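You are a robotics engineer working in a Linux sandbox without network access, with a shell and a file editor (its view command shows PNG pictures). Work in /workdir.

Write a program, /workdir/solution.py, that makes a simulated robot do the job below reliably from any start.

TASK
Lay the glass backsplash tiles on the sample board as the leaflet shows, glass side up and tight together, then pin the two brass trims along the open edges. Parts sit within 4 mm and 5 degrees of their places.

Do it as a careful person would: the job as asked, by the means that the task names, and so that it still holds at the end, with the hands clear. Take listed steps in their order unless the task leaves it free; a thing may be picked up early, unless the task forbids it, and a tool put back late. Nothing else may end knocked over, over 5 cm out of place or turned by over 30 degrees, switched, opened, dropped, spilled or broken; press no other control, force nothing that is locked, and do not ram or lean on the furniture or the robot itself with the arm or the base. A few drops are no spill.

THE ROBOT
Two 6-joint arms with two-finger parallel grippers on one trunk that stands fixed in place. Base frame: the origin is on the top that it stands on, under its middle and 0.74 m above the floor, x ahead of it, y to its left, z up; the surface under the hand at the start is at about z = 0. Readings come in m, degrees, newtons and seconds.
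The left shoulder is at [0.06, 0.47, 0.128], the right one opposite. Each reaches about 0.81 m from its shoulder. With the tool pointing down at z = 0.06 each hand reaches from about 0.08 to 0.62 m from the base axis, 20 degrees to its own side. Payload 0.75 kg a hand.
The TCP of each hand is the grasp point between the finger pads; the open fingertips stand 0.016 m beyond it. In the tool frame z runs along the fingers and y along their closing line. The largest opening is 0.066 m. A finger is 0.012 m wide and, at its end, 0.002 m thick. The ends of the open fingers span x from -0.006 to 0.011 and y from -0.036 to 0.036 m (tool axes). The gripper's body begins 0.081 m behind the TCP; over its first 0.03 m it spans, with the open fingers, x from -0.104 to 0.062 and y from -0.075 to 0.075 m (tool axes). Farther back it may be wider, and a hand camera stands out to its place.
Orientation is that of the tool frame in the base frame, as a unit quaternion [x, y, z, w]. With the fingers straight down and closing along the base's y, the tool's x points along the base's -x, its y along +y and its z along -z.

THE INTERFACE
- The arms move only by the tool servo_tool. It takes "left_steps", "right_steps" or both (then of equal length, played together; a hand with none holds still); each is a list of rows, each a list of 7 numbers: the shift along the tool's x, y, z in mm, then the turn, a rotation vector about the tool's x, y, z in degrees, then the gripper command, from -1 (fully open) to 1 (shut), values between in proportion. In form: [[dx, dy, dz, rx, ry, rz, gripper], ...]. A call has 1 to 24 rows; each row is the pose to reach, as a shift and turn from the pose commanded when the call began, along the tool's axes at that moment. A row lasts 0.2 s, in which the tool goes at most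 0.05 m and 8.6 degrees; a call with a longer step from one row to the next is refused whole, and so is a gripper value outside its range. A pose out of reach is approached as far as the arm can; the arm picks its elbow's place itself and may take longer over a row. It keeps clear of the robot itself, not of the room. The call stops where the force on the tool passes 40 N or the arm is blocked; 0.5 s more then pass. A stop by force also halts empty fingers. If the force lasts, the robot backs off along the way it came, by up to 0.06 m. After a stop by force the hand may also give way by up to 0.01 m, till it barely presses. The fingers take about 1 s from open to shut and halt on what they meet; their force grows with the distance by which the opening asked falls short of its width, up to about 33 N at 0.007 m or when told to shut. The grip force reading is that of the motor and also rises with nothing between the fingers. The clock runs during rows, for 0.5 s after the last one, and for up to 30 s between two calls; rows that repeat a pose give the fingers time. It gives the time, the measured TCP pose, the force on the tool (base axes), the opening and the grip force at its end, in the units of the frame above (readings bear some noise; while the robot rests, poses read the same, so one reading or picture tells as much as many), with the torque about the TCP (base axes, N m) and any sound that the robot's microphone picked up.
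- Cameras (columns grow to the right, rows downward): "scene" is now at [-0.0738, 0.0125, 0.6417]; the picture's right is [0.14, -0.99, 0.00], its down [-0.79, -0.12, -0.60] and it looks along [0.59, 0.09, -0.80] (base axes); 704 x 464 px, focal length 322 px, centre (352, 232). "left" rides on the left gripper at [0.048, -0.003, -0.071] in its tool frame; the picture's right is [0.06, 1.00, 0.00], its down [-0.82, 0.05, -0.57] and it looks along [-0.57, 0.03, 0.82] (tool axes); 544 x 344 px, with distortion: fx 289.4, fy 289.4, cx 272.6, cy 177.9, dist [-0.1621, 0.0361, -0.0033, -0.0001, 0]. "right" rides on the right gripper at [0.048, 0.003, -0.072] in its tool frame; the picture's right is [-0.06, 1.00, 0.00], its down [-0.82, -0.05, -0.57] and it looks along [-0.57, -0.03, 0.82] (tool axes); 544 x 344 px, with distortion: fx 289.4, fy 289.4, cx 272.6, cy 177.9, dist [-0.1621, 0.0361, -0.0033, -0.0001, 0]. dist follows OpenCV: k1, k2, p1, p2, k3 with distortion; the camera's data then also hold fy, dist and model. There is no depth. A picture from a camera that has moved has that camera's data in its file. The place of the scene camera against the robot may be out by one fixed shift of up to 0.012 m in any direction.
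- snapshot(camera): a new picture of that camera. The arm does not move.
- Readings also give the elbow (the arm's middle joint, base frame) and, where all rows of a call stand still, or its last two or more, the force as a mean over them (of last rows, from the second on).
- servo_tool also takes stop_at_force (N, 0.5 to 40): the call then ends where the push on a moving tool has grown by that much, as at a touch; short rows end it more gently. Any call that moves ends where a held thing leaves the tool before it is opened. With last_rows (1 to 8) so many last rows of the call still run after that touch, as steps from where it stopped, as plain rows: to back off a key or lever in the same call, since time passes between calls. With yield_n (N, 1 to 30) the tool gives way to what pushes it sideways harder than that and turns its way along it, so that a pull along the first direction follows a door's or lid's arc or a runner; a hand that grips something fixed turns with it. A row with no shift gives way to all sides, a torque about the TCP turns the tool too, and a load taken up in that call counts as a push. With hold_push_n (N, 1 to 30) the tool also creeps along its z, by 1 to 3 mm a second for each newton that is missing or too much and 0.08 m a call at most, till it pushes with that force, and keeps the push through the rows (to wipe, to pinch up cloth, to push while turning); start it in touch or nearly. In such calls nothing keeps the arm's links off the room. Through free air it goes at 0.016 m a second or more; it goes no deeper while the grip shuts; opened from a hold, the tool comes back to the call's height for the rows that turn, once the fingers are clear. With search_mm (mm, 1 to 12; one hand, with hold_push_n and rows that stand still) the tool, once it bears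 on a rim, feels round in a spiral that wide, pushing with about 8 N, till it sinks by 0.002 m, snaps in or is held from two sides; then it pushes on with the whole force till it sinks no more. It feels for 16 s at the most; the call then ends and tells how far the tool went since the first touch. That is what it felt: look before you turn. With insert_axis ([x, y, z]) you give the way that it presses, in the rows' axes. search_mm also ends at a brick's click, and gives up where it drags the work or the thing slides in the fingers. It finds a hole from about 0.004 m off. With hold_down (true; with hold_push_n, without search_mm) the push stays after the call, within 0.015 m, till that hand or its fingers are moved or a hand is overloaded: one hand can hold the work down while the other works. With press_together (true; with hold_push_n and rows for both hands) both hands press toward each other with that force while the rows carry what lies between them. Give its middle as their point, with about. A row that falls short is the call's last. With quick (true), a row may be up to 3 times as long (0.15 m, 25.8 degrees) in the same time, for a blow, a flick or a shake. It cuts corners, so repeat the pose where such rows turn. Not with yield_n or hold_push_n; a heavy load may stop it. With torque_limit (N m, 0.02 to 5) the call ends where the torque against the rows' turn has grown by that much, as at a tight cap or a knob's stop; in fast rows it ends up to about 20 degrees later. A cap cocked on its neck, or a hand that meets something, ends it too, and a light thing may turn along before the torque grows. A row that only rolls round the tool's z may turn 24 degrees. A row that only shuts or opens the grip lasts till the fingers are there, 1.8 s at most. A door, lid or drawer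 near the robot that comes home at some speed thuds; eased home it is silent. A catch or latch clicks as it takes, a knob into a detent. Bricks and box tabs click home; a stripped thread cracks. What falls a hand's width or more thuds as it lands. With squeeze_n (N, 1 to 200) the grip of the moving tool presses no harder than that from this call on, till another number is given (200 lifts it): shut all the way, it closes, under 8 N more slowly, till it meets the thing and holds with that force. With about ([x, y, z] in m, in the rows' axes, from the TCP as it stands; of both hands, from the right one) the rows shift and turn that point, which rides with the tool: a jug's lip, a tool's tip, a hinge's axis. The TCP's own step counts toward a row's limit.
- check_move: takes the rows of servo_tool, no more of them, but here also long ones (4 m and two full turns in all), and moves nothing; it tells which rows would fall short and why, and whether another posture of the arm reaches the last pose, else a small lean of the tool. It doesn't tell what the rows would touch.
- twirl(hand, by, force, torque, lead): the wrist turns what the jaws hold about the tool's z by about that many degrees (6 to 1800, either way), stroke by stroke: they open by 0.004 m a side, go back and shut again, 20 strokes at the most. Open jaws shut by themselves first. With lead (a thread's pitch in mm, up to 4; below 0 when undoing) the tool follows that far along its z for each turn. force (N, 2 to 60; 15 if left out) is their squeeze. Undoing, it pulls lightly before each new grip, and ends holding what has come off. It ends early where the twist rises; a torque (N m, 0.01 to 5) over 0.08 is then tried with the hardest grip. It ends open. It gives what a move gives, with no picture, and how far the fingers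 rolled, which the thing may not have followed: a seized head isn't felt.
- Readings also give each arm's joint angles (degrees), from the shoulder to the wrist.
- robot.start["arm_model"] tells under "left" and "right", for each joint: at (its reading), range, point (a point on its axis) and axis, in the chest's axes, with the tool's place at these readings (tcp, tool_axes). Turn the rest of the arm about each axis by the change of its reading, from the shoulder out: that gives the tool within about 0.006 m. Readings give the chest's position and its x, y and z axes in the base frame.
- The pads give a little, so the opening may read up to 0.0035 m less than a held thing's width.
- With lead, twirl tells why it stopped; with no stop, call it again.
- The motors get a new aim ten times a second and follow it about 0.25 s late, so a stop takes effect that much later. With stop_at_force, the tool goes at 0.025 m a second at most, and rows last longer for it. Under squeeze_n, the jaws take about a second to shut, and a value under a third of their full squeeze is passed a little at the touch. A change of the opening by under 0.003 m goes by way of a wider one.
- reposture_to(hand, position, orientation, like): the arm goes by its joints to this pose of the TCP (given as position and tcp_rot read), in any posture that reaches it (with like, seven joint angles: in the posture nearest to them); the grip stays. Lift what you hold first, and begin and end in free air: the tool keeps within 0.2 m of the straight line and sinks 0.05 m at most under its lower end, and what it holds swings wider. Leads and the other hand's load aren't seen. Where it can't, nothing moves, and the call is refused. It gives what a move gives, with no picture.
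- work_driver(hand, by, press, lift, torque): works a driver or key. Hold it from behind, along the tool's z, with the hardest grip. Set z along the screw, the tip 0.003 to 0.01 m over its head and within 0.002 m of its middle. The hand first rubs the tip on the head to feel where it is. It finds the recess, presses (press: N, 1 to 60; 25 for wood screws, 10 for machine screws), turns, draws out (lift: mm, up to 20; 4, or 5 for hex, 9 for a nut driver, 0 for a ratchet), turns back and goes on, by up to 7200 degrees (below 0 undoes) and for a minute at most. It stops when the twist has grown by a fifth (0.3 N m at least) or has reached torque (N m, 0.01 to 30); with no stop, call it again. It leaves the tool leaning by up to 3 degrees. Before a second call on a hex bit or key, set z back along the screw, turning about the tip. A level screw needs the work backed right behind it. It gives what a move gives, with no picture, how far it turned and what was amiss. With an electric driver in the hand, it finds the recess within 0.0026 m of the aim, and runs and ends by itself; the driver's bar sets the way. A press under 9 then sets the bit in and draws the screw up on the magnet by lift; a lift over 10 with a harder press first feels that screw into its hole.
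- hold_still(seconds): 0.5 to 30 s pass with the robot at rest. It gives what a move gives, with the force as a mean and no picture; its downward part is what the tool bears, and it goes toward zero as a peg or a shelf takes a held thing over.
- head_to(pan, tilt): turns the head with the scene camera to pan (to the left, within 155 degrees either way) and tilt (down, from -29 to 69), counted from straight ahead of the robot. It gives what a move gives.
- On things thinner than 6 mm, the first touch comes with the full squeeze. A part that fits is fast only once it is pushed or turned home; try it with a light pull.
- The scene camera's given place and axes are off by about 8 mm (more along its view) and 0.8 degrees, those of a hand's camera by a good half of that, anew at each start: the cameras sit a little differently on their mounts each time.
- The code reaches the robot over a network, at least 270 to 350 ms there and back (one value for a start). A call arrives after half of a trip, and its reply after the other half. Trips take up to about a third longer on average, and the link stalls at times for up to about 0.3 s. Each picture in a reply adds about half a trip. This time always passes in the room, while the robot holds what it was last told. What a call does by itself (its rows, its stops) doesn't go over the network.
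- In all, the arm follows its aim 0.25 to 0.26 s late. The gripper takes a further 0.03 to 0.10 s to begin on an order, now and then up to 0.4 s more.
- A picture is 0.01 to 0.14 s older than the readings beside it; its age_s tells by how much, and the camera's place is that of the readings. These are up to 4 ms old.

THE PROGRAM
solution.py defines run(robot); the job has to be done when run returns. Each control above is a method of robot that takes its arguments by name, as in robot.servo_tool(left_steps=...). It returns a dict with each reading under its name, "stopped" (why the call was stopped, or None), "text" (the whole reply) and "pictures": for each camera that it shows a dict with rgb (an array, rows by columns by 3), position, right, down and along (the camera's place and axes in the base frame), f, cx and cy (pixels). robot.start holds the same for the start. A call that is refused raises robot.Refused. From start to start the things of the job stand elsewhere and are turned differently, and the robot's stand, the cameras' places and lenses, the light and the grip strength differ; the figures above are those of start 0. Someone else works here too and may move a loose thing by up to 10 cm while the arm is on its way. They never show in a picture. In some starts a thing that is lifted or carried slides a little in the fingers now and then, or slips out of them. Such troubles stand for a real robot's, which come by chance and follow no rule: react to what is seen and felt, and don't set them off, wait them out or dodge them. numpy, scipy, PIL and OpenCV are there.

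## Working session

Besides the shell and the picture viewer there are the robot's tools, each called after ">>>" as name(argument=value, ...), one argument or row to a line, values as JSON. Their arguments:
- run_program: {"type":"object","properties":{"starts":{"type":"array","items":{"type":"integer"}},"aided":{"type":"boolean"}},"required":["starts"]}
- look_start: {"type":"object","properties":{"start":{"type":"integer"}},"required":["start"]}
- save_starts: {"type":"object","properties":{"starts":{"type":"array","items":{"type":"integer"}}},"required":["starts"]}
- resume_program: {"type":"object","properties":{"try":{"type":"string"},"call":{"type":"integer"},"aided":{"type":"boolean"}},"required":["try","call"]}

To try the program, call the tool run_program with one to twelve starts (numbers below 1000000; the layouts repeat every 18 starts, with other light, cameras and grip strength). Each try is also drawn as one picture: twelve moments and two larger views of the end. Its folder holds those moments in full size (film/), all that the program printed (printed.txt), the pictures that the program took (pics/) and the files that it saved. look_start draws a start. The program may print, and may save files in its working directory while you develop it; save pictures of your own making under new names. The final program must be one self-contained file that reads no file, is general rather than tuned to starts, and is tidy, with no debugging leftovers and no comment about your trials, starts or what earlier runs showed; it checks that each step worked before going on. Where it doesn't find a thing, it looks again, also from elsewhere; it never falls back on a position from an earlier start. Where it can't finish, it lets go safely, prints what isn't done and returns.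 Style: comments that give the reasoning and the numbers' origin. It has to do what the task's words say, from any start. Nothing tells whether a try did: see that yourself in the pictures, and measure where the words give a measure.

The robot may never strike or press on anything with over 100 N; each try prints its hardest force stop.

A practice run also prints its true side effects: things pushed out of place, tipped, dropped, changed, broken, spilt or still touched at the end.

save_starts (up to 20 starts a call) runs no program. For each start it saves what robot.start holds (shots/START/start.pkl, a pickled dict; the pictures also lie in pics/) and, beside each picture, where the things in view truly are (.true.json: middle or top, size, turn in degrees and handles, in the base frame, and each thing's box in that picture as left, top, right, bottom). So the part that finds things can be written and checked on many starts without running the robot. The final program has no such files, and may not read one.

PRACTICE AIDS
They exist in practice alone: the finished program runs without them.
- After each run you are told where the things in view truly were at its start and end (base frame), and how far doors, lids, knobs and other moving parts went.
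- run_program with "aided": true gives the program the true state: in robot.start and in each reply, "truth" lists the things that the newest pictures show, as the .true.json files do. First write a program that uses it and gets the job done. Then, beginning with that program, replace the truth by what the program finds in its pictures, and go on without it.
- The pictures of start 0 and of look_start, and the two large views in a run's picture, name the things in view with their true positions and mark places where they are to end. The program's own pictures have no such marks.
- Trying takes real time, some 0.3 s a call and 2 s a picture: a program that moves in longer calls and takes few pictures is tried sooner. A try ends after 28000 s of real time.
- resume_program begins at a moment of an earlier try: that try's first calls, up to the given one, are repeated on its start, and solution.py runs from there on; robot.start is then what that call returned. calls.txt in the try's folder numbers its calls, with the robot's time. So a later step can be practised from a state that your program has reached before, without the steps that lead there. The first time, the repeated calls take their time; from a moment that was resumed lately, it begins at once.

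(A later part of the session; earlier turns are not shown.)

```bash
cd /workdir && cat src/p5_plan.py
```

```text
# ---------------------------------------------------------------------------
# Choosing arm, grip and way
# ---------------------------------------------------------------------------

HOVER = 42 * MM
LOWEST_HOVER = 68 * MM  # a carried trim's pins then clear a trim on its cradles by 14 mm
# Leaning the hand lengthens the reach. Beyond these its cameras come near the parts.
LEANS = np.array([0, 8, -8, 16, -16, 23, -23, 30]) * DEG
# The fingertips go this far under a part's top: nearly to a tile's underside,
# and on a trim so that its pins are well in before a finger meets the tiles.
TILE_GRIP, TRIM_GRIP = 6.3 * MM, 8.5 * MM
# Two hands on one trim grip this far to either side of its middle, which leaves 12 mm between their fingers.
TRIM_OFFSET = 15 * MM
# How much wider than a part the fingers open to take it, and what less room costs.
FINGER_PLAYS = [16 * MM, 8 * MM]
CRAMPED = dict(zip(FINGER_PLAYS + [0.0], (0, 2, 20)))

Grip = namedtuple("Grip", "side lean along")
# A way to do something: what it costs, the arm, its poses there, and whatever else the planner needs.
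Way = namedtuple("Way", "cost arm hands detail")


def above(hand):
    return shift(z=max(HOVER, LOWEST_HOVER - hand[2, 3])) @ hand


def grip_pose(kind, lean, along=0.0):
    """The hand in a part's frame: it grips across the width and faces along x."""
    depth = TRIM_GRIP if kind in TRIM_KINDS else TILE_GRIP
    height = kind.size[2] / 2 - depth + TIP_HALF_WIDTH * abs(math.sin(lean))
    return shift(along, 0, height) @ turn(1, -lean) @ POINTING_DOWN


class Room:
    """What stands up from the table and has to be kept clear of."""

    # The camera mast and the arms' feet: x, y, radius, height.
    POSTS = [(0, 0, 0.06, 0.7), (0.06, 0.47, 0.085, 0.16), (0.06, -0.47, 0.085, 0.16)]
    HAND = np.r_[box_corners(HAND_BODY), [(0, -0.036, 0), (0, 0.036, 0)]]
    # The robot won't bring a low hand too near the mast or its own foot. By check_move, the
    # limit lies up to 0.19 and 0.23 m from their axes, depending on how the hand is turned.
    MAST_REACH, FOOT_REACH = 0.205, 0.25
    # Room to spare toward them, for the hand's error, and what it costs to have no more than that.
    MARGINS, CROWDED = np.array([0, 5, 10, 16]) * MM, [9, 4, 1.2, 0]
    CLEAR_HEIGHT = 55 * MM  # of a carried part, over whatever lies on the table

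    def __init__(self):
        self.leaflet = np.array([0.4, 0.05])
        self.left_wall = 0.59  # it can't be nearer than the left arm's foot allows
        self.snags = []

    def put_leaflet_behind(self, board):
        """The leaflet's stand begins 45 mm or more beyond the board, and about in line with it."""
        self.leaflet = np.array([apply(board, box_corners(SLAB))[:, 0].max() + 0.04, board[1, 3]])

    def find_left_wall(self, picture):
        """The wall lies at least as far out as the table's wood is seen to go."""
        ys = np.arange(self.left_wall, 0.85, 5 * MM)
        points = np.array([[(x, y, 0) for x in np.arange(0.15, 0.7, 10 * MM)] for y in ys])
        pixels = picture.pixels(points)
        shown = picture.shows(pixels) & (np.linalg.norm(points - picture.camera[:3, 3], axis=2) < 0.5)
        wood = (sample(picture.colours["wood"], pixels) * shown).sum(1)
        self.left_wall = ys[wood > np.maximum(6, shown.sum(1) / 2)].max(initial=self.left_wall)

    def intrusion(self, points):
        """How deep the worst of some points reaches into anything."""
        x, y, z = points.T
        # The stand is 0.42 m wide and 0.27 m high, and its face leans back by 30 degrees.
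        depths = [np.minimum.reduce([x - self.leaflet[0] - 0.6 * z, 0.26 - np.abs(y - self.leaflet[1]), 0.29 - z])]
        depths += [np.minimum(radius - np.hypot(x - a, y - b), height - z) for a, b, radius, height in self.POSTS]
        # Ornaments stand in the far right corner; walls run along the back and the left.
        depths += [np.minimum.reduce([x - 0.5, -0.42 - y, 0.22 - z]), x - 0.76, y - self.left_wall + 15 * MM]
        return max(0.0, np.max(depths))

    def bulk(self, side, joints):
        """The outermost points of the hand, and of the elbow, which swings out to the wall as the hand comes near."""
        elbow = apply(turn(2, joints[0]) @ turn(1, joints[1]), (0, 0, 0.3)) + shoulder(side) + (0, 0.045, 0)
        return np.r_[apply(forward(side, joints), self.HAND), [elbow]]

    @contextlib.contextmanager
    def wary(self, hand):
        """If what is done at a pose goes wrong, it likely would again: later plans shun that pose."""
        try:
            yield
        except Trouble:
            self.snags.append(hand)
            raise

    def strain(self, arm, *hands):
        """A cost for working at poses: infinite out of reach, about 1 for a mild drawback."""
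        joints = [arm.solve(hand) for hand in hands]
        if any(angles is None for angles in joints):
            return math.inf
        # A straight elbow makes the hand unsteady, a twisted wrist means long turns.
        stretch = ramp(min(angles[2] for angles in joints), 70 * DEG, 32 * DEG)
        # The fingers at a snag again count once, with the same lean twice.
        snags = sum(math.exp(-(distance(hands[0], snag) / (12 * MM)) ** 2) * (1 + (hands[0][:3, 2] @ snag[:3, 2] > 0.98))
                    for snag in self.snags if abs(hands[0][:3, 1] @ snag[:3, 1]) > 0.9)
        return (3 * stretch ** 2 + 0.4 * (joints[0][5] / math.pi) ** 2 + 3 * snags
                + self.intrusion(np.concatenate([self.bulk(arm.side, angles) for angles in joints])) / (8 * MM))

    def ranked(self, options, wanted):
        """Sorts ways to work low over the table by their full cost, and drops the impossible ones.

        Near its own body the robot is asked about each, till an arm has as many good ways as wanted.
        """
        options = [way._replace(cost=way.cost + self.strain(way.arm, *way.hands, *map(above, way.hands))) for way in options]
        kept, good = [], Counter()
        for way in sorted((way for way in options if way.cost < math.inf), key=lambda way: way.cost):
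            inside, axis, hand = max(((reach - math.dist(axis, hand[:2, 3]), axis, hand) for hand in way.hands for axis, reach
                                      in (((0, 0), self.MAST_REACH), (shoulder(way.arm.side)[:2], self.FOOT_REACH))), key=lambda each: each[0])
            if inside < 0:
                kept.append(way)
            elif good[way.arm] < wanted:
                inward = (axis - hand[:2, 3]) / math.dist(axis, hand[:2, 3])
                # Friction makes the command lie about 3 mm lower than the hand.
                count = way.arm.allowed([above(hand)] + [shift(*margin * inward, -3 * MM) @ hand for margin in self.MARGINS])
                good[way.arm] += count > len(self.MARGINS)
                if count > 1:
                    kept.append(way._replace(cost=way.cost + self.CROWDED[count - 2]))
        return sorted(kept, key=lambda way: way.cost)

    def route(self, arm, goal, carried):
        """Poses on the way to a goal, the goal last. carried are points that ride with the hand."""
        start, end = arm.hand, arm.solve(goal, SAFE_LEEWAY / 2)
        if end is None:
            return [goal]

        def via(x, y, share, z=None):
            pose = forward(arm.side, arm.joints + share * (end - arm.joints))
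            pose[:3, 3] = x, y, start[2, 3] + share * (goal[2, 3] - start[2, 3]) if z is None else z
            return pose

        def cost(poses):
            joints, worst = arm.joints, 0.0
            for pose in poses:
                if arm.solve(pose, SAFE_LEEWAY / 2) is None:
                    return math.inf
                for joints in arm.line(joints, pose, TRAVEL_STEP):
                    load = apply(forward(arm.side, joints), carried)
                    worst = max(worst, self.intrusion(np.r_[self.bulk(arm.side, joints), load]), self.CLEAR_HEIGHT - load[:, 2].min(initial=1))
            return worst + len(poses) * MM

        (x0, y0), (x1, y1) = start[:2, 3], goal[:2, 3]
        inner = np.clip(min(x0, x1), 0.24, 0.34)
        routes = [[goal], [via(x0, y1, 0.7), goal], [via(x1, y0, 0.3), goal], [via(inner, y0, 0.2), via(inner, y1, 0.8), goal]]
        # A trim that is turned up on the way needs half its length of height for that.
        routes += [[via(x, y, share, 0.2), goal] for x, y, share in ((x0, y0, 0.1), (x1, y1, 0.9), (inner, y0, 0.3), (inner, y1, 0.7))]
        return min(routes, key=cost)


def finger_play(obstacles, kind, pose, grip):
    """How much wider than a part the fingers can open without meeting any (box, pose); 0 if they have no room."""
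    width = np.abs(grip[:3, 1]) @ kind.size
    for play in FINGER_PLAYS:
        # Heights are known to about 3 mm, so the finger's last 3 mm are left out.
        finger = np.array([(x, y, -z) for x in (-7, 0, 7) for y, z in ((-2, 3), (3, 3), (5.5, 8), (8, 13))]) * MM
        points = apply(pose @ grip, np.r_[on_finger(finger, width + play, 1), on_finger(finger, width + play, -1)])
        if all(box_distance(box, apply(inverse(place), points)).min() > 0 for box, place in obstacles):
            return play
    return 0.0


def grips(room, arms, kind, pose, crosswise=True, obstacles=(), among=None):
    """For each grip that can be had on a part, its cost and the part's pose turned to suit it.

    Given grips to choose among, it is a quick check that keeps well away from the robot's body.
    """
    options = []
    arms = [arm for arm in arms if np.linalg.norm(pose[:3, 3] - shoulder(arm.side)) < 0.74]
    # Off its middle a part tends to turn in the fingers, so that is a last resort. Trims are too heavy for much of it.
    offset = TRIM_OFFSET if kind in TRIM_KINDS else min(25 * MM, kind.size[0] / 5)
    for steps, turned in itertools.product([0, -1, 1, -2, 2][:3 if kind in TRIM_KINDS else 5], same_looks(kind if crosswise else GREEN)):
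        cramped = CRAMPED[finger_play(obstacles, kind, pose @ turned, grip_pose(kind, 0, steps * offset))] if obstacles else 0
        for arm, lean in itertools.product(arms, LEANS):
            grip = Grip(arm.side, lean, steps * offset)
            if among is None or grip in among:
                options.append(Way(cramped + (lean / (35 * DEG)) ** 2 + 1.7 * abs(steps), arm,
                                   [pose @ turned @ grip_pose(kind, lean, grip.along)], (grip, pose @ turned)))
    return {way.detail[0]: (way.cost, way.detail[1]) for way in reversed(room.ranked(options, 0 if among else 4))}


def cheapest(first, second):
    """The cost and the grip that suit two sets of grips best; the grip is None if they share none."""
    return min([(first[grip][0] + second[grip][0], grip) for grip in first if grip in second] or [(math.inf, None)])


Handover = namedtuple("Handover", "cost giver first taker second meeting")


def plan_handover(room, arms, part, obstacles):
    """How one hand can lift a trim that lies on its back or side, and hold it out for the other to take by its face.

    first and second are the two hands in the trim's frame, meeting is the trim's pose in the air.
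    """
    kind, rng = part.kind, np.random.default_rng(0)
    as_it_lies = max((turn(0, quarters * math.pi / 2) for quarters in range(4)), key=lambda roll: (part.pose @ roll)[2, 2])
    seconds = [shift(along) @ turned @ grip_pose(kind, lean)
               for along in (TRIM_OFFSET, -TRIM_OFFSET) for turned in same_looks(kind) for lean in LEANS[[0, 3, 4, 6, 7]]]
    body = np.array(list(itertools.product(*np.linspace(HAND_BODY.low, HAND_BODY.high, 6).T)))
    lifts = []
    for giver, first in itertools.product(arms, (as_it_lies @ grip for grip in seconds)):
        hand = part.pose @ first
        cost = room.strain(giver, hand, above(hand)) + CRAMPED[finger_play(obstacles, kind, part.pose, first)]
        if cost < math.inf:
            # The second grip lies on the trim's other half, and keeps the grippers' bodies apart.
            matches = [index for index, second in enumerate(seconds) if first[0, 3] * second[0, 3] < 0
                       and box_distance(HAND_BODY, apply(inverse(first) @ second, body)).min() > 5 * MM]
            lifts.append((cost + 3 * first[0, 2] ** 2, giver, first, matches))

    def strain(arm, hand):
        joints = arm.solve(hand)
        if joints is None:
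            return math.inf
        # A hand that isn't pointing down may bring its body or its wrist near the table.
        bulk = apply(hand, np.r_[box_corners(HAND_BODY), box_corners(WRIST)])
        return (room.strain(arm, hand, hand @ shift(z=-HOVER)) + room.intrusion(bulk) / (8 * MM)
                + 20 * ramp(bulk[:, 2].min(), 0.09, 0.04) + 0.2 * joints[3] ** 2 + ((joints[4] - 65 * DEG) / (45 * DEG)) ** 4)

    best = Handover(math.inf, *[None] * 5)
    # Few poses suit both arms, and which ones depends on how the trim lies: so draw many between the arms.
    for _ in range(4000):
        if best.cost < 2.8:  # the meeting's height alone costs 1
            break
        meeting = shift(*rng.uniform((0.22, -0.12, 0.2), (0.42, 0.12, 0.33)))
        meeting[:3, :3] = Rotation.from_quat(rng.normal(size=4)).as_matrix()
        place_cost = room.intrusion(apply(meeting, box_corners(part_box(kind)))) / (4 * MM) + 5 * meeting[2, 3]
        for cost, giver, first, matches in lifts:
            if cost + place_cost < best.cost and (cost := cost + place_cost + strain(giver, meeting @ first)) < best.cost:
                taker = arms[arms[0] is giver]
                for second in (seconds[index] for index in matches):
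                    total = cost + strain(taker, meeting @ second) + 3 * second[0, 2] ** 2
                    if total < best.cost:
                        best = Handover(total, giver, first, taker, second, meeting)
    return best


def resting_places(kind, laid):
    """Flat places on the board to set a part down for the other hand, as (cost, pose)."""
    boxes = [SLAB] + RAILS + [slot_box(slot) for slot in laid]
    low, high = (np.array([getattr(box, end) for box in boxes]) for end in ("low", "high"))

    def heights(points, grown):
        inside = np.all((points[:, None, :2] >= low[:, :2] - grown) & (points[:, None, :2] <= high[:, :2] + grown), 2)
        return np.where(inside, high[:, 2], -1).max(1)

    length, width, thickness = kind.size
    # A trim stands on its pins, which have to miss all joints and holes.
    feet, legs, margin = outline_points(0.8 * length, 0.8 * width), 0.0, 0.1 * MM
    if kind in TRIM_KINDS:
        feet, legs, margin = pin_feet(kind), PIN_LENGTH, 7 * MM
    # The part itself, and the room that the open fingers need.
    needed = np.r_[outline_points(length, width), outline_points(12 * MM, width + 26 * MM)]
    for x, y, angle in itertools.product(np.arange(-140, 141, 20) * MM, np.arange(-105, 106, 15) * MM, np.arange(0, 180, 30) * DEG):
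        pose = shift(x, y) @ turn(2, angle)
        points = apply(pose, feet)
        under = np.r_[heights(points, margin), heights(points, -margin if legs else margin)]
        if under.min() < max(under.max(), 0) or np.linalg.norm(points[:, None, :2] - HOLES, axis=2).min() < 1.5 * margin:
            continue
        if heights(apply(pose, needed), 8 * MM).max() <= under[0] + 0.75 * legs:
            # Fingers may disturb laid tiles, so the bare board is better.
            yield (2.0 if under[0] > 0 else 0.0), shift(z=under[0] + legs + thickness / 2) @ pose


# A finger's near and far edge from its tip up, in the hand's frame.
FINGER_SIDES = np.r_[np.linspace((4.9, 0, 0), (14.1, 0, -46), 24), np.linspace((-4.9, 0, 0), (-21.5, 0, -46), 24)] * MM
PUSH_HEIGHT, PUSH_RUN_UP = 2 * MM, 9 * MM


def pushing_poses(direction):
    """Ways for both fingertips to touch a tile's edge at the origin from behind a direction, as (cost, hand).

    Two fingertips side by side push a tile square, where one would let it jam askew.
    """
    for sign, lean in itertools.product((1, -1), LEANS):
        hand = hand_pose(0, 0, 0, math.atan2(sign * direction[1], sign * direction[0]), lean)
        points = apply(hand, FINGER_SIDES)
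        points[:, 2] += (raised := PUSH_HEIGHT - points[:, 2].min())
        ahead = (points[points[:, 2] < 8 * MM] @ direction).max()
        # Fingers that hang over the tile press it down more than they push it.
        overhang = (points[points[:, 2] < 20 * MM] @ direction).max() - ahead
        # Facing the tile, the camera sees the rails behind it.
        cost = (lean / (35 * DEG)) ** 2 + 2 * ramp(overhang, 5 * MM, 10 * MM) + 0.5 * (sign < 0)
        yield cost, shift(*(-ahead * direction + (0, 0, raised))) @ hand
```

```bash
cd /workdir && cat src/p6_bench.py
```

```text
# ---------------------------------------------------------------------------
# Getting about the bench and looking at it
# ---------------------------------------------------------------------------

BOARD_SLACK, PART_SLACK = spread(4, 4, 3, 1, 1, 2), spread(8, 8, 4, 2, 2, 5)
# Views of the board from well spread postures show all six joint offsets:
# facing (from the line shoulder to board, degrees), lean (degrees), height.
CALIBRATION_VIEWS = [(0, -15, 0.2), (60, 0, 0.14), (110, -15, 0.13), (0, 25, 0.1), (-50, 0, 0.14), (-90, -15, 0.15)]
# Points that each hand looks at in a search, y counted to its own side; the trays' usual places first.
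SEARCH_POINTS = [[(0.3, 0.3), (0.44, 0.3), (0.44, 0.46), (0.3, 0.48), (0.2, 0.44)],
                 [(0.3, 0.58), (0.46, 0.6), (0.56, 0.46), (0.52, 0.24), (0.38, 0.16), (0.22, 0.2), (0.16, 0.06)],
                 [(0.2, 0.36), (0.37, 0.38), (0.37, 0.53), (0.5, 0.38), (0.5, 0.14), (0.3, 0.1), (0.16, 0.15)]]
PATIENCE = 4500  # s, three times what the job takes without troubles


class Bench:
    """The arms, and what is known of the things before them."""

    def __init__(self, robot):
        self.arms = [Arm(robot, side) for side in SIDES]
        self.room = Room()
        self.board = None
        self.laid, self.loose = [], []
        self.parked = set()
        self.deadline = self.arms[0].time + PATIENCE

    # Moving

    def go(self, arm, goal, alone=True):
        """Travels to a pose over the parts, once the other arm is out of the way."""
        for other in self.arms:
            if alone and other is not arm and other.side not in self.parked:
                self.park(other)
        self.parked.discard(arm.side)
        if arm.hand[2, 3] < LOWEST_HOVER - 10 * MM:
            arm.move((shift(z=LOWEST_HOVER - arm.hand[2, 3]) @ arm.hand, CAREFUL_STEP))
        carried = np.zeros((0, 3))
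        if arm.load:
            carried = apply(arm.load.hold, box_corners(part_box(arm.load.kind)))
        # With a load, a trouble is most likely a slip, which says nothing against the goal.
        with contextlib.nullcontext() if arm.load else self.room.wary(goal):
            arm.move(*self.room.route(arm, goal, carried))
        if arm.load and not arm.holding:
            raise Trouble(f"the {arm.load.kind.name} slipped out of the {arm.side} hand")

    def park(self, arm):
        self.go(arm, hand_pose(0.29, -0.47 * SIDES[arm.side], 0.15, 0), alone=False)
        self.parked.add(arm.side)

    def effort(self, arm, hand):
        """A cost for getting an arm to a pose, on the scale of Room.strain."""
        joints = arm.solve(hand)
        if joints is None:
            return math.inf
        return np.abs(joints - arm.joints).max() / (70 * DEG) + (arm.side in self.parked) * 1.5

    # Looking

    def views(self, target, height, facings=np.arange(0, 360, 30) * DEG, leans=(-15, 0, 15, 28)):
        """Vantages on a point as (arm, hand): the handiest first, then from other sides."""
        options = []
        for arm, facing, lean in itertools.product(self.arms, facings, leans):
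            hand = vantage(target, height, facing, lean * DEG)
            cost = self.room.strain(arm, hand) + self.effort(arm, hand) + (lean / 30) ** 2 + 3 * bool(arm.load)
            if cost < 15:
                options.append((cost, facing, arm, hand))
        used = []
        for _, facing, arm, hand in sorted(options, key=lambda option: option[0]):
            if all(abs(wrap(facing - other)) > 50 * DEG for other in used):
                used.append(facing)
                yield arm, hand

    def look(self, arm, hand):
        if arm.time > self.deadline:
            raise OutOfTime("it is taking too long")
        if not arm.load:
            arm.opening = FULL_GAP
        self.go(arm, hand)
        return arm.picture()

    def covers(self, picture=None, arm=None):
        """The loose parts, and the one in the hand, as things that may hide others."""
        covers = [(part_box(part.kind), part.pose) for part in self.loose]
        if arm and arm.load:
            covers.append((part_box(arm.load.kind), picture.hand @ arm.load.hold))
        return covers

    def obstacles(self, part):
        """What may be in the way of fingers that take a part, as (box, pose)."""
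        boxes = RAILS + [slot_box(slot) for slot in self.laid]
        if box_distance(SLAB, (inverse(self.board.pose) @ part.pose)[:3, 3] * (1, 1, 0)) > 0:
            boxes.append(SLAB)
        return ([(box, self.board.pose) for box in boxes]
                + [(part_box(other.kind), other.pose) for other in self.loose if other is not part])

    def follow_board(self, arm, picture):
        return self.board.follow(picture, board_shape(self.laid), BOARD_SLACK, self.covers(picture, arm))

    def locate_board(self):
        """Finds the board anew, for it lies loose and may have been moved."""
        middle = np.array([0.33, 0.06, BOARD_TOP]) if self.board is None else self.board.pose[:3, 3]
        for aside in ((0, 0), (-0.09, 0), (0, -0.1), (0, 0.1)):
            for arm, hand in itertools.islice(self.views(middle + (*aside, 0), 0.17), 3):
                picture = self.look(arm, hand)
                fit = find_board(picture, board_shape(self.laid), self.covers(picture, arm), self.board and self.board.pose)
                if fit:
                    if self.board is None or apply(fit.pose, box_corners(SLAB))[:, 0].max() > self.room.leaflet[0]:
                        self.room.put_leaflet_behind(fit.pose)
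                    self.board = Thing(fit.pose, fit.covariance, picture.hand)
                    return
        raise Trouble("the sample board wasn't found")

    def calibrate(self):
        """Finds the cameras' mounts, the board, the joints' offsets, and the board's grey as each camera sees it."""
        for arm in self.arms:
            arm.opening = FULL_GAP
            self.park(arm)
            for facing in (40, -40, 90):
                if find_mount(arm):
                    break
                self.go(arm, hand_pose(*arm.hand[:3, 3], facing * DEG), alone=False)
        self.locate_board()
        calibration = Calibration()
        for arm in self.arms:
            greys = []
            for count, (facing, lean, height) in enumerate(CALIBRATION_VIEWS * 2):
                if count >= len(CALIBRATION_VIEWS) and len(greys) >= 5:
                    break
                middle = self.board.pose[:3, 3]
                out = (middle - shoulder(arm.side)) * (1, 1, 0)
                facing = math.atan2(out[1], out[0]) - SIDES[arm.side] * facing * DEG
                # If the board's middle is out of reach, a nearer part of it will do.
                hands = (vantage(middle - back * out, height + 0.02 * (count >= len(CALIBRATION_VIEWS)), facing, lean * DEG)
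                         for back in np.arange(0, 0.35, 0.02))
                hand = next((hand for hand in hands if self.room.strain(arm, hand) < 3.5), None)
                if hand is None:
                    continue
                picture = self.look(arm, hand)
                fit = find_board(picture, board_shape(), near=self.board.pose)
                if fit and calibration.learn(arm, fit):
                    greys.append(picture.hues_at(apply(fit.pose, outline_points(0.24, 0.17))))
                    self.board = Thing(calibration.board(), LEFT_OVER)
                    for each, offsets in zip(self.arms, calibration.state[:12].reshape(2, 6)):
                        each.offsets = offsets.copy()
            if len(greys) < 3:
                raise Trouble(f"the {arm.side} hand saw too little of the board to work by")
            arm.cast = np.median(np.concatenate(greys), 0)

    def is_fixed(self, picture, kind, pose):
        """Whether what looks like a loose part is a rail, a laid part or a drawing on the leaflet."""
        boxes = RAILS + [slot_box(slot) for slot in self.laid]
        eye = apply(inverse(self.board.pose), picture.camera[:3, 3])
        ends = apply(inverse(self.board.pose) @ pose, [(sign * kind.size[0] / 2, 0, kind.size[2] / 2) for sign in (-1, 1)])
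        # A part's height and tilt are unsure, so follow the lines of sight to where it would lie on the board.
        ends += (eye - ends) * (kind.size[2] - ends[:, 2:]) / (eye[2] - ends[:, 2:])
        x, y, _ = ends[1] - ends[0]
        square = kind in TRIM_KINDS or abs(math.sin(2 * math.atan2(y, x))) < 0.18
        margin = 8 * MM if kind in TRIM_KINDS else 2 * MM
        return (square and any(box.colour == kind.colour and box_distance(box, ends.mean(0)) < margin for box in boxes)
                or self.room.intrusion(pose[None, :3, 3]) > 0.03)

    def scan(self, picture, tilt=3):
        """Adds the parts in a picture to the loose ones. Of two sightings in one place, the better stays."""
        self.room.find_left_wall(picture)
        voted = []
        for kind in dict.fromkeys(slot.kind for slot in self.open_slots()):
            for fit, seen in sighted_parts(picture, kind, 4 + sum(slot.kind.colour == kind.colour for slot in self.laid), tilt):
                if self.is_fixed(picture, kind, fit.pose):
                    continue
                part = Part(kind, fit.pose, fit.covariance, picture.hand, (seen.whole, fit.support * min(1, fit.seen / 250)))
                rivals = [other for other in self.loose if part.overlaps(other)]
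                part.votes = next((other.votes for other in rivals if other.kind.size == kind.size), {})
                best = max(rivals + [part], key=lambda each: each.rank)
                self.loose = [other for other in self.loose if other not in rivals] + [best]
                if best.votes is part.votes:
                    best.vote({} if any(votes is best.votes for votes in voted) else seen.shades)
                    voted.append(best.votes)

    def is_open(self, slot):
        return not any(slot is done for done in self.laid)

    def open_slots(self):
        return [slot for slot in sum(ROWS, []) + TRIMS if self.is_open(slot)]

    def stock(self, kind):
        return [part for part in self.loose if part.kind == kind and part.examined]

    def search(self, enough, rounds=SEARCH_POINTS):
        """Looks over the table till enough() holds."""
        for points, arm in itertools.product(rounds, self.arms):
            for x, y in points:
                if enough():
                    return
                target = np.array([x, -SIDES[arm.side] * y, 0.024])
                out = target - shoulder(arm.side)
                hands = (vantage(target, 0.18, math.atan2(out[1], out[0]), lean * DEG) for lean in (-15, -5, 5, 15))
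                hand = next((hand for hand in hands if self.room.strain(arm, hand) < 3.5), None)
                if hand is not None:
                    self.scan(self.look(arm, hand))
        enough()

    def examine(self, glimpse):
        """Looks at a tile that was seen only in part. If no view shows its ends, it may adjoin its like."""
        self.loose.remove(glimpse)
        found = []
        for arm, hand in itertools.islice(self.views(glimpse.pose[:3, 3], 0.16, leans=(-15, 0, 15)), 3):
            self.scan(self.look(arm, hand), tilt=9 if glimpse.astray else 3)
            found = [part for part in self.loose if part.overlaps(glimpse) and part.kind in TILE_KINDS]
            if any(part.examined for part in found):
                break
        for part in found:
            part.examined, part.astray = True, glimpse.astray

    def find(self, kind):
        """Searches till a part of a kind is in stock, if there is one."""
        def found():
            for _ in range(3):
                glimpses = [part for part in self.loose if not part.examined and part.kind.colour == kind.colour]
                if glimpses and not self.stock(kind):
                    self.examine(max(glimpses, key=lambda part: (part.astray, part.kind == kind, part.rank)))
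            return self.stock(kind)

        self.search(found)

    def survey(self):
        self.search(lambda: False, SEARCH_POINTS[:1])

    def look_for(self, kind, place):
        """Searches around the place where a part went missing. It may have fallen, and moved others."""
        def reach(part):
            return np.linalg.norm(part.pose[:2, 3] - place[:2])

        others = [part for part in self.loose if part.kind == kind and reach(part) > 0.02]
        self.loose = [part for part in self.loose if reach(part) > 0.12]
        if np.linalg.norm(place[:2] - self.board.pose[:2, 3]) < 0.35:
            self.locate_board()
        for arm, hand in itertools.islice(self.views(np.r_[place[:2], 0.024], 0.16, leans=(-15, 0, 15)), 4):
            self.scan(self.look(arm, hand), tilt=9)
            new = [part for part in self.loose if part.kind == kind and all(distance(part.pose, other.pose) > 0.015 for other in others)]
            new = [part for part in new if part.rank[0]] or new
            if new:
                min(new, key=reach).astray = True
                if new[0].rank[0]:
                    return
```

```bash
cd /workdir && cat src/p7_job.py
```

```text
# ---------------------------------------------------------------------------
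# Handling parts
# ---------------------------------------------------------------------------

SLIDE_STEP = 3.5 * MM
RELAY_COST = 4.0


class Missing(Trouble):
    """A part isn't where it was taken to be."""

    def __init__(self, kind, place):
        super().__init__(f"the {kind.name} is no longer at {np.round(place, 3)}")
        self.kind, self.place = kind, place


class Handler(Bench):
    """Picks parts up and gets them into the hand that can reach their place."""

    def arm(self, side):
        return self.arms[list(SIDES).index(side)]

    def grips_at(self, kind, place):
        return grips(self.room, self.arms, kind, self.board.pose @ place, crosswise=False)

    def relay(self, kind, first, last):
        """The best place to set a part down for another grip: cost, first grip and pose on the board."""
        best = math.inf, None, None
        among = [grip for each in (first, last) for grip in sorted(each, key=lambda grip: each[grip][0])[:8]]
        for extra, place in resting_places(kind, self.laid):
            middle = grips(self.room, self.arms, kind, self.board.pose @ place, among=among)
            cost, grip = cheapest(first, middle)
            cost += RELAY_COST + extra + cheapest(middle, last)[0]
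            if cost < best[0]:
                best = cost, grip, inverse(self.board.pose) @ middle[grip][1]
        return best

    def fetch(self, kind, place):
        """Gets a part in hand for a place on the board. Returns the arm and that place, turned to suit the grip."""
        for _ in range(6):
            self.find(kind)
            # A part that has gone astray may lie on others or in the way, so it goes first.
            parts = [part for part in self.stock(kind) if part.astray] or self.stock(kind)
            if not parts:
                raise Trouble(f"no {kind.name} was found")
            choices = [(part, grips(self.room, self.arms, kind, part.pose, obstacles=self.obstacles(part))) for part in parts]
            last = self.grips_at(kind, place)
            plans = [(*cheapest(first, last), None, part, first) for part, first in choices]
            if min(plan[0] for plan in plans) > RELAY_COST + 2:
                plans += [(*self.relay(kind, first, last), part, first) for part, first in choices if first]
            cost, grip, resting, part, first = min(plans, key=lambda plan: plan[0])
            if cost == math.inf:
                self.loose.remove(part)
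                raise Trouble(f"no hand can bring the {kind.name} to its place")
            arm, part.pose = self.arm(grip.side), first[grip][1]
            if self.pick(arm, part, grip_pose(kind, grip.lean, grip.along)):
                if resting is None:
                    return arm, inverse(self.board.pose) @ last[grip][1]
                self.set_down(arm, resting)
        raise Trouble(f"the {kind.name} didn't get into the right hand")

    def pick(self, arm, part, grip):
        """Takes a part up. False, with nothing touched, if a close look calls for another plan."""
        with self.room.wary(part.pose @ grip):
            play = self.size_up(arm, part, grip)
            if play is None:
                return False
            # A last look from just over the part takes out the error that the way down has brought.
            arm.opening = np.abs(grip[:3, 1]) @ part.kind.size + play
            arm.move(shift(z=14 * MM) @ part.pose @ grip)
            if not part.follow(arm.picture(), part_shape(part.kind), spread(2, 1)):
                raise Missing(part.kind, part.pose[:3, 3])
            self.descend(arm, part.pose @ grip)
            hand = arm.hand
            arm.move(0.0, pressing=True)
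            self.loose.remove(part)
            arm.load = Load(part, hand)
            if not arm.holding:
                raise Trouble(f"the fingers shut to {arm.gap / MM:.0f} mm on the {part.kind.name}")
        arm.move((above(hand), CAREFUL_STEP))
        return True

    def size_up(self, arm, part, grip):
        """Looks at a part from over its grip. Returns the play for the fingers, or None if the grip won't do."""
        kind, planned = part.kind, finger_play(self.obstacles(part), part.kind, part.pose, grip)
        for _ in range(3):
            picture = self.look(arm, above(part.pose @ grip))
            if not part.follow(picture, part_shape(kind), PART_SLACK):
                raise Missing(kind, part.pose[:3, 3])
            if distance(arm.hand, above(part.pose @ grip)) < 12 * MM:
                break
        seen, play = looks(picture, kind, part.pose), finger_play(self.obstacles(part), kind, part.pose, grip)
        laid = not play and self.is_fixed(picture, kind, part.pose)
        if laid or max(seen.shades.values()) < 0.15 or (seen.runs_on and part.rank[0]):
            raise Missing(kind, part.pose[:3, 3])
        part.vote(seen.shades)
        if part.kind != kind or (planned and not play) or arm.solve(part.pose @ grip, SAFE_LEEWAY / 2) is None:
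            return None
        return max(play, FINGER_PLAYS[-1])

    def descend(self, arm, goal):
        """Brings the fingertips the last bit down, and makes sure that they got there."""
        for _ in range(3):
            arm.move((goal, CAREFUL_STEP), pressing=True)
            miss = arm.hand[:3, 3] - goal[:3, 3]
            if miss[2] > 4.5 * MM or (miss[2] < 1.2 * MM and np.linalg.norm(miss[:2]) < 2.5 * MM):
                break
        if miss[2] > 3.5 * MM:
            raise Trouble(f"the {arm.side} fingers came down on something")

    def hover(self, arm, place):
        """Brings the held part over a place on the board, and sees how the two lie to each other."""
        for _ in range(3):
            picture = self.look(arm, above(self.board.pose @ place @ inverse(arm.load.hold)))
            arm.load.follow(picture)
            if self.follow_board(arm, picture):
                return
            before = self.board.pose
            self.locate_board()
            # With the board unmoved, it was only this view that showed too little of it.
            if np.linalg.norm(apply(before, place[:3, 3]) - apply(self.board.pose, place[:3, 3])) < 6 * MM:
                return self.go(arm, above(self.board.pose @ place @ inverse(arm.load.hold)))
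        raise Trouble("the board keeps moving")

    def approach(self, arm, hand):
        """Brings the empty hand over a pose on the board, and sees how the board lies from there."""
        if not self.follow_board(arm, self.look(arm, above(self.board.pose @ hand))):
            self.locate_board()
            self.go(arm, above(self.board.pose @ hand))

    def lower(self, arm, place):
        """Lowers the held part till it rests at a place on the board."""
        goal = self.board.pose @ shift(z=-1.5 * MM) @ place @ inverse(arm.load.hold)
        with self.room.wary(goal):
            arm.move(shift(z=24 * MM) @ goal, (goal, CAREFUL_STEP), pressing=True)
        # The soft joints may have left it hanging.
        gap = arm.hand[2, 3] - goal[2, 3]
        if gap > 2 * MM:
            arm.move((shift(z=-1 * MM) @ goal, SLIDE_STEP), pressing=True)
        if not arm.holding:
            raise Trouble(f"the {arm.load.kind.name} slipped out of the {arm.side} hand")

    def release(self, arm):
        """Counts the held part as a loose one again, and returns it."""
        part = Part(arm.load.kind, arm.hand @ arm.load.hold, spread(1.5, 1), astray=True)
        part.votes, arm.load = arm.load.part.votes, None
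        self.loose.append(part)
        return part

    def let_go(self, arm, play):
        """Opens by play and rises. Returns the part."""
        opening, hand, part = arm.load.width + play, arm.hand, self.release(arm)
        arm.move(opening, (above(hand), CAREFUL_STEP))
        return part

    def set_down(self, arm, place):
        self.hover(arm, place)
        self.lower(arm, place)
        self.let_go(arm, 12 * MM)

    def put_aside(self, arm):
        """Sets the held part down at the handiest free place on the board."""
        load = arm.load
        ways = self.room.ranked([Way(extra, arm, [self.board.pose @ spot @ turned @ inverse(load.hold)], spot @ turned)
                                 for extra, spot in resting_places(load.kind, self.laid) for turned in same_looks(GREEN)], 0)
        # A trim that is held by its back or side can only go back to where it lay.
        if ways and load.hold[2, 2] < -0.7:
            return self.set_down(arm, ways[0].detail)
        self.go(arm, above(load.taken_at))
        arm.move((load.taken_at, CAREFUL_STEP), pressing=True)
        self.let_go(arm, FINGER_PLAYS[1])


# ---------------------------------------------------------------------------
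# Laying the tiles
# ---------------------------------------------------------------------------

UP, LEFT = np.array([0.0, 1, 0]), np.array([-1.0, 0, 0])
# A tile is set down this far out from its place: clear of its neighbour for all
# the hand's error, and with room for a finger between it and the row above.
SET_DOWN_OFFSET = np.array([9, -14, 0]) * MM
# A push aims this far past the place, for the hand's error, and adds a force
# that moves three tiles but not the board. A little of it holds the tile in its corner.
OVERSHOOT, PUSH_FORCE, CORNER_FORCE = 1.5 * MM, 3.0, 0.8
TIGHT, NEAR_ENOUGH = 1.1 * MM, 3 * MM
# From this far off, a tile is pushed to its place: it would be too near the row above for a grip.
SLIDING_RANGE = box_mm((-3, -24, -7), (200, 3, 5), None)


class Tiler(Handler):

    def lay_tile(self, slot):
        arm, place = self.fetch(slot.kind, shift(*SET_DOWN_OFFSET) @ slot.place)
        self.hover(arm, place)
        self.lower(arm, place)
        against = self.board.pose @ shift(-SET_DOWN_OFFSET[0] - OVERSHOOT, 0, -0.5 * MM) @ place @ inverse(arm.load.hold)
        with self.room.wary(against):
            arm.move((against, SLIDE_STEP), force=self.board.pose[:3, :3] @ LEFT * PUSH_FORCE)
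        # At ease again, the fingers won't jerk the tile as they open.
        arm.move((arm.hand, SLIDE_STEP), pressing=True)
        part = self.let_go(arm, 6 * MM)
        self.push(slot, UP, SET_DOWN_OFFSET * UP)
        self.loose.remove(part)
        self.laid.append(slot)

    def push(self, slot, direction, offset):
        """Pushes a tile that lies off its place by an offset home in one direction, with both fingertips."""
        aside = UP + LEFT - direction
        edge = (slot.place[:3, 3] - direction * slot.kind.size / 2 + aside * (offset @ aside)) * (1, 1, 0)

        def at(hand, back):
            return self.board.pose @ shift(*(edge - back * direction)) @ hand

        start = PUSH_RUN_UP - offset @ direction
        ways = self.room.ranked([Way(extra + self.effort(arm, at(hand, start)), arm, [at(hand, start), at(hand, 0)], hand)
                                 for arm in self.arms for extra, hand in pushing_poses(direction)], 1)
        if not ways:
            raise Trouble(f"no hand reaches behind the {slot.kind.name}")
        _, arm, _, hand = ways[0]
        self.approach(arm, shift(*(edge - start * direction)) @ hand)
        # The fingers widen upward, so they stay 14 mm inside the tile's corners and thus off the rails.
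        arm.opening = np.clip(np.abs(aside) @ slot.kind.size - 28 * MM, 7 * MM, 50 * MM)
        with self.room.wary(at(hand, start)):
            arm.move(shift(z=15 * MM) @ at(hand, start))
            self.descend(arm, at(hand, start))
            arm.move((at(hand, -OVERSHOOT), SLIDE_STEP), force=self.board.pose[:3, :3] @ (PUSH_FORCE * direction + CORNER_FORCE * aside))
        arm.move((at(hand, 6 * MM), SLIDE_STEP), (above(at(hand, 6 * MM)), CAREFUL_STEP))

    def inspect(self, slot):
        """How a laid part lies to its place, as a step in the board's axes; None if it isn't seen there."""
        others = [other for other in self.laid if other is not slot]
        for attempt in range(2):
            middle = apply(self.board.pose, slot.place[:3, 3])
            for arm, hand in itertools.islice(self.views(middle, 0.125), 2):
                picture = self.look(arm, hand)
                if self.board.follow(picture, board_shape(self.laid, with_tiles=False), BOARD_SLACK, self.covers()):
                    fit = refit(picture, laid_shape(slot, others), self.board.pose @ slot.place,
                                spread(2, 2, 0.3, 0.2, 0.2, 1), spread(6, 6, 0, 0, 0, 5))
                    if fit:
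                        step = to_step(inverse(self.board.pose @ slot.place) @ fit.pose)
                        return np.kron(np.eye(2), slot.place[:3, :3]) @ step
            if attempt == 0:
                self.locate_board()
        return None

    def tighten(self, slot):
        """Checks a laid tile, and pushes it again while one of its corners stands out."""
        for pushes in range(4):
            error = self.inspect(slot)
            if error is None or abs(error[5]) > 12 * DEG:
                self.laid = [other for other in self.laid if other is not slot]
                raise Missing(slot.kind, apply(self.board.pose, slot.place[:3, 3]))
            gap, direction = max(((-error[:3] @ direction + abs(error[5]) * side / 4, direction)
                                  for direction, side in zip((UP, LEFT), slot.kind.size)), key=lambda option: option[0])
            if gap < TIGHT + pushes * 0.4 * MM or pushes == 3:
                break
            self.push(slot, direction, -gap * direction)
        if gap > NEAR_ENOUGH:
            raise Trouble(f"the {slot.kind.name} stays {gap / MM:.0f} mm from its place")

    def slide_in(self, slot):
        """Pushes home a tile that lies flat in line with its place. False if there is none."""
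        for part, turned in itertools.product(self.stock(slot.kind), same_looks(slot.kind)):
            step = to_step(inverse(self.board.pose @ slot.place) @ part.pose @ turned)
            guided = slot.place[0, 3] + step[0] < HOLES[2, 0] - 8 * MM  # the row above ends there
            if guided and box_distance(SLIDING_RANGE, step[:3]) == 0 and np.linalg.norm(step[3:]) < 12 * DEG:
                self.push(slot, UP, step[:3])
                self.push(slot, LEFT, step[:3] * LEFT ** 2)
                self.loose.remove(part)
                self.laid.append(slot)
                return True
        return False

    def tile(self, slot, ends_row):
        if self.is_open(slot) and not self.slide_in(slot):
            self.lay_tile(slot)
        self.tighten(slot)
        if ends_row:
            self.push(slot, LEFT, -NEAR_ENOUGH * LEFT)
            self.tighten(slot)
```

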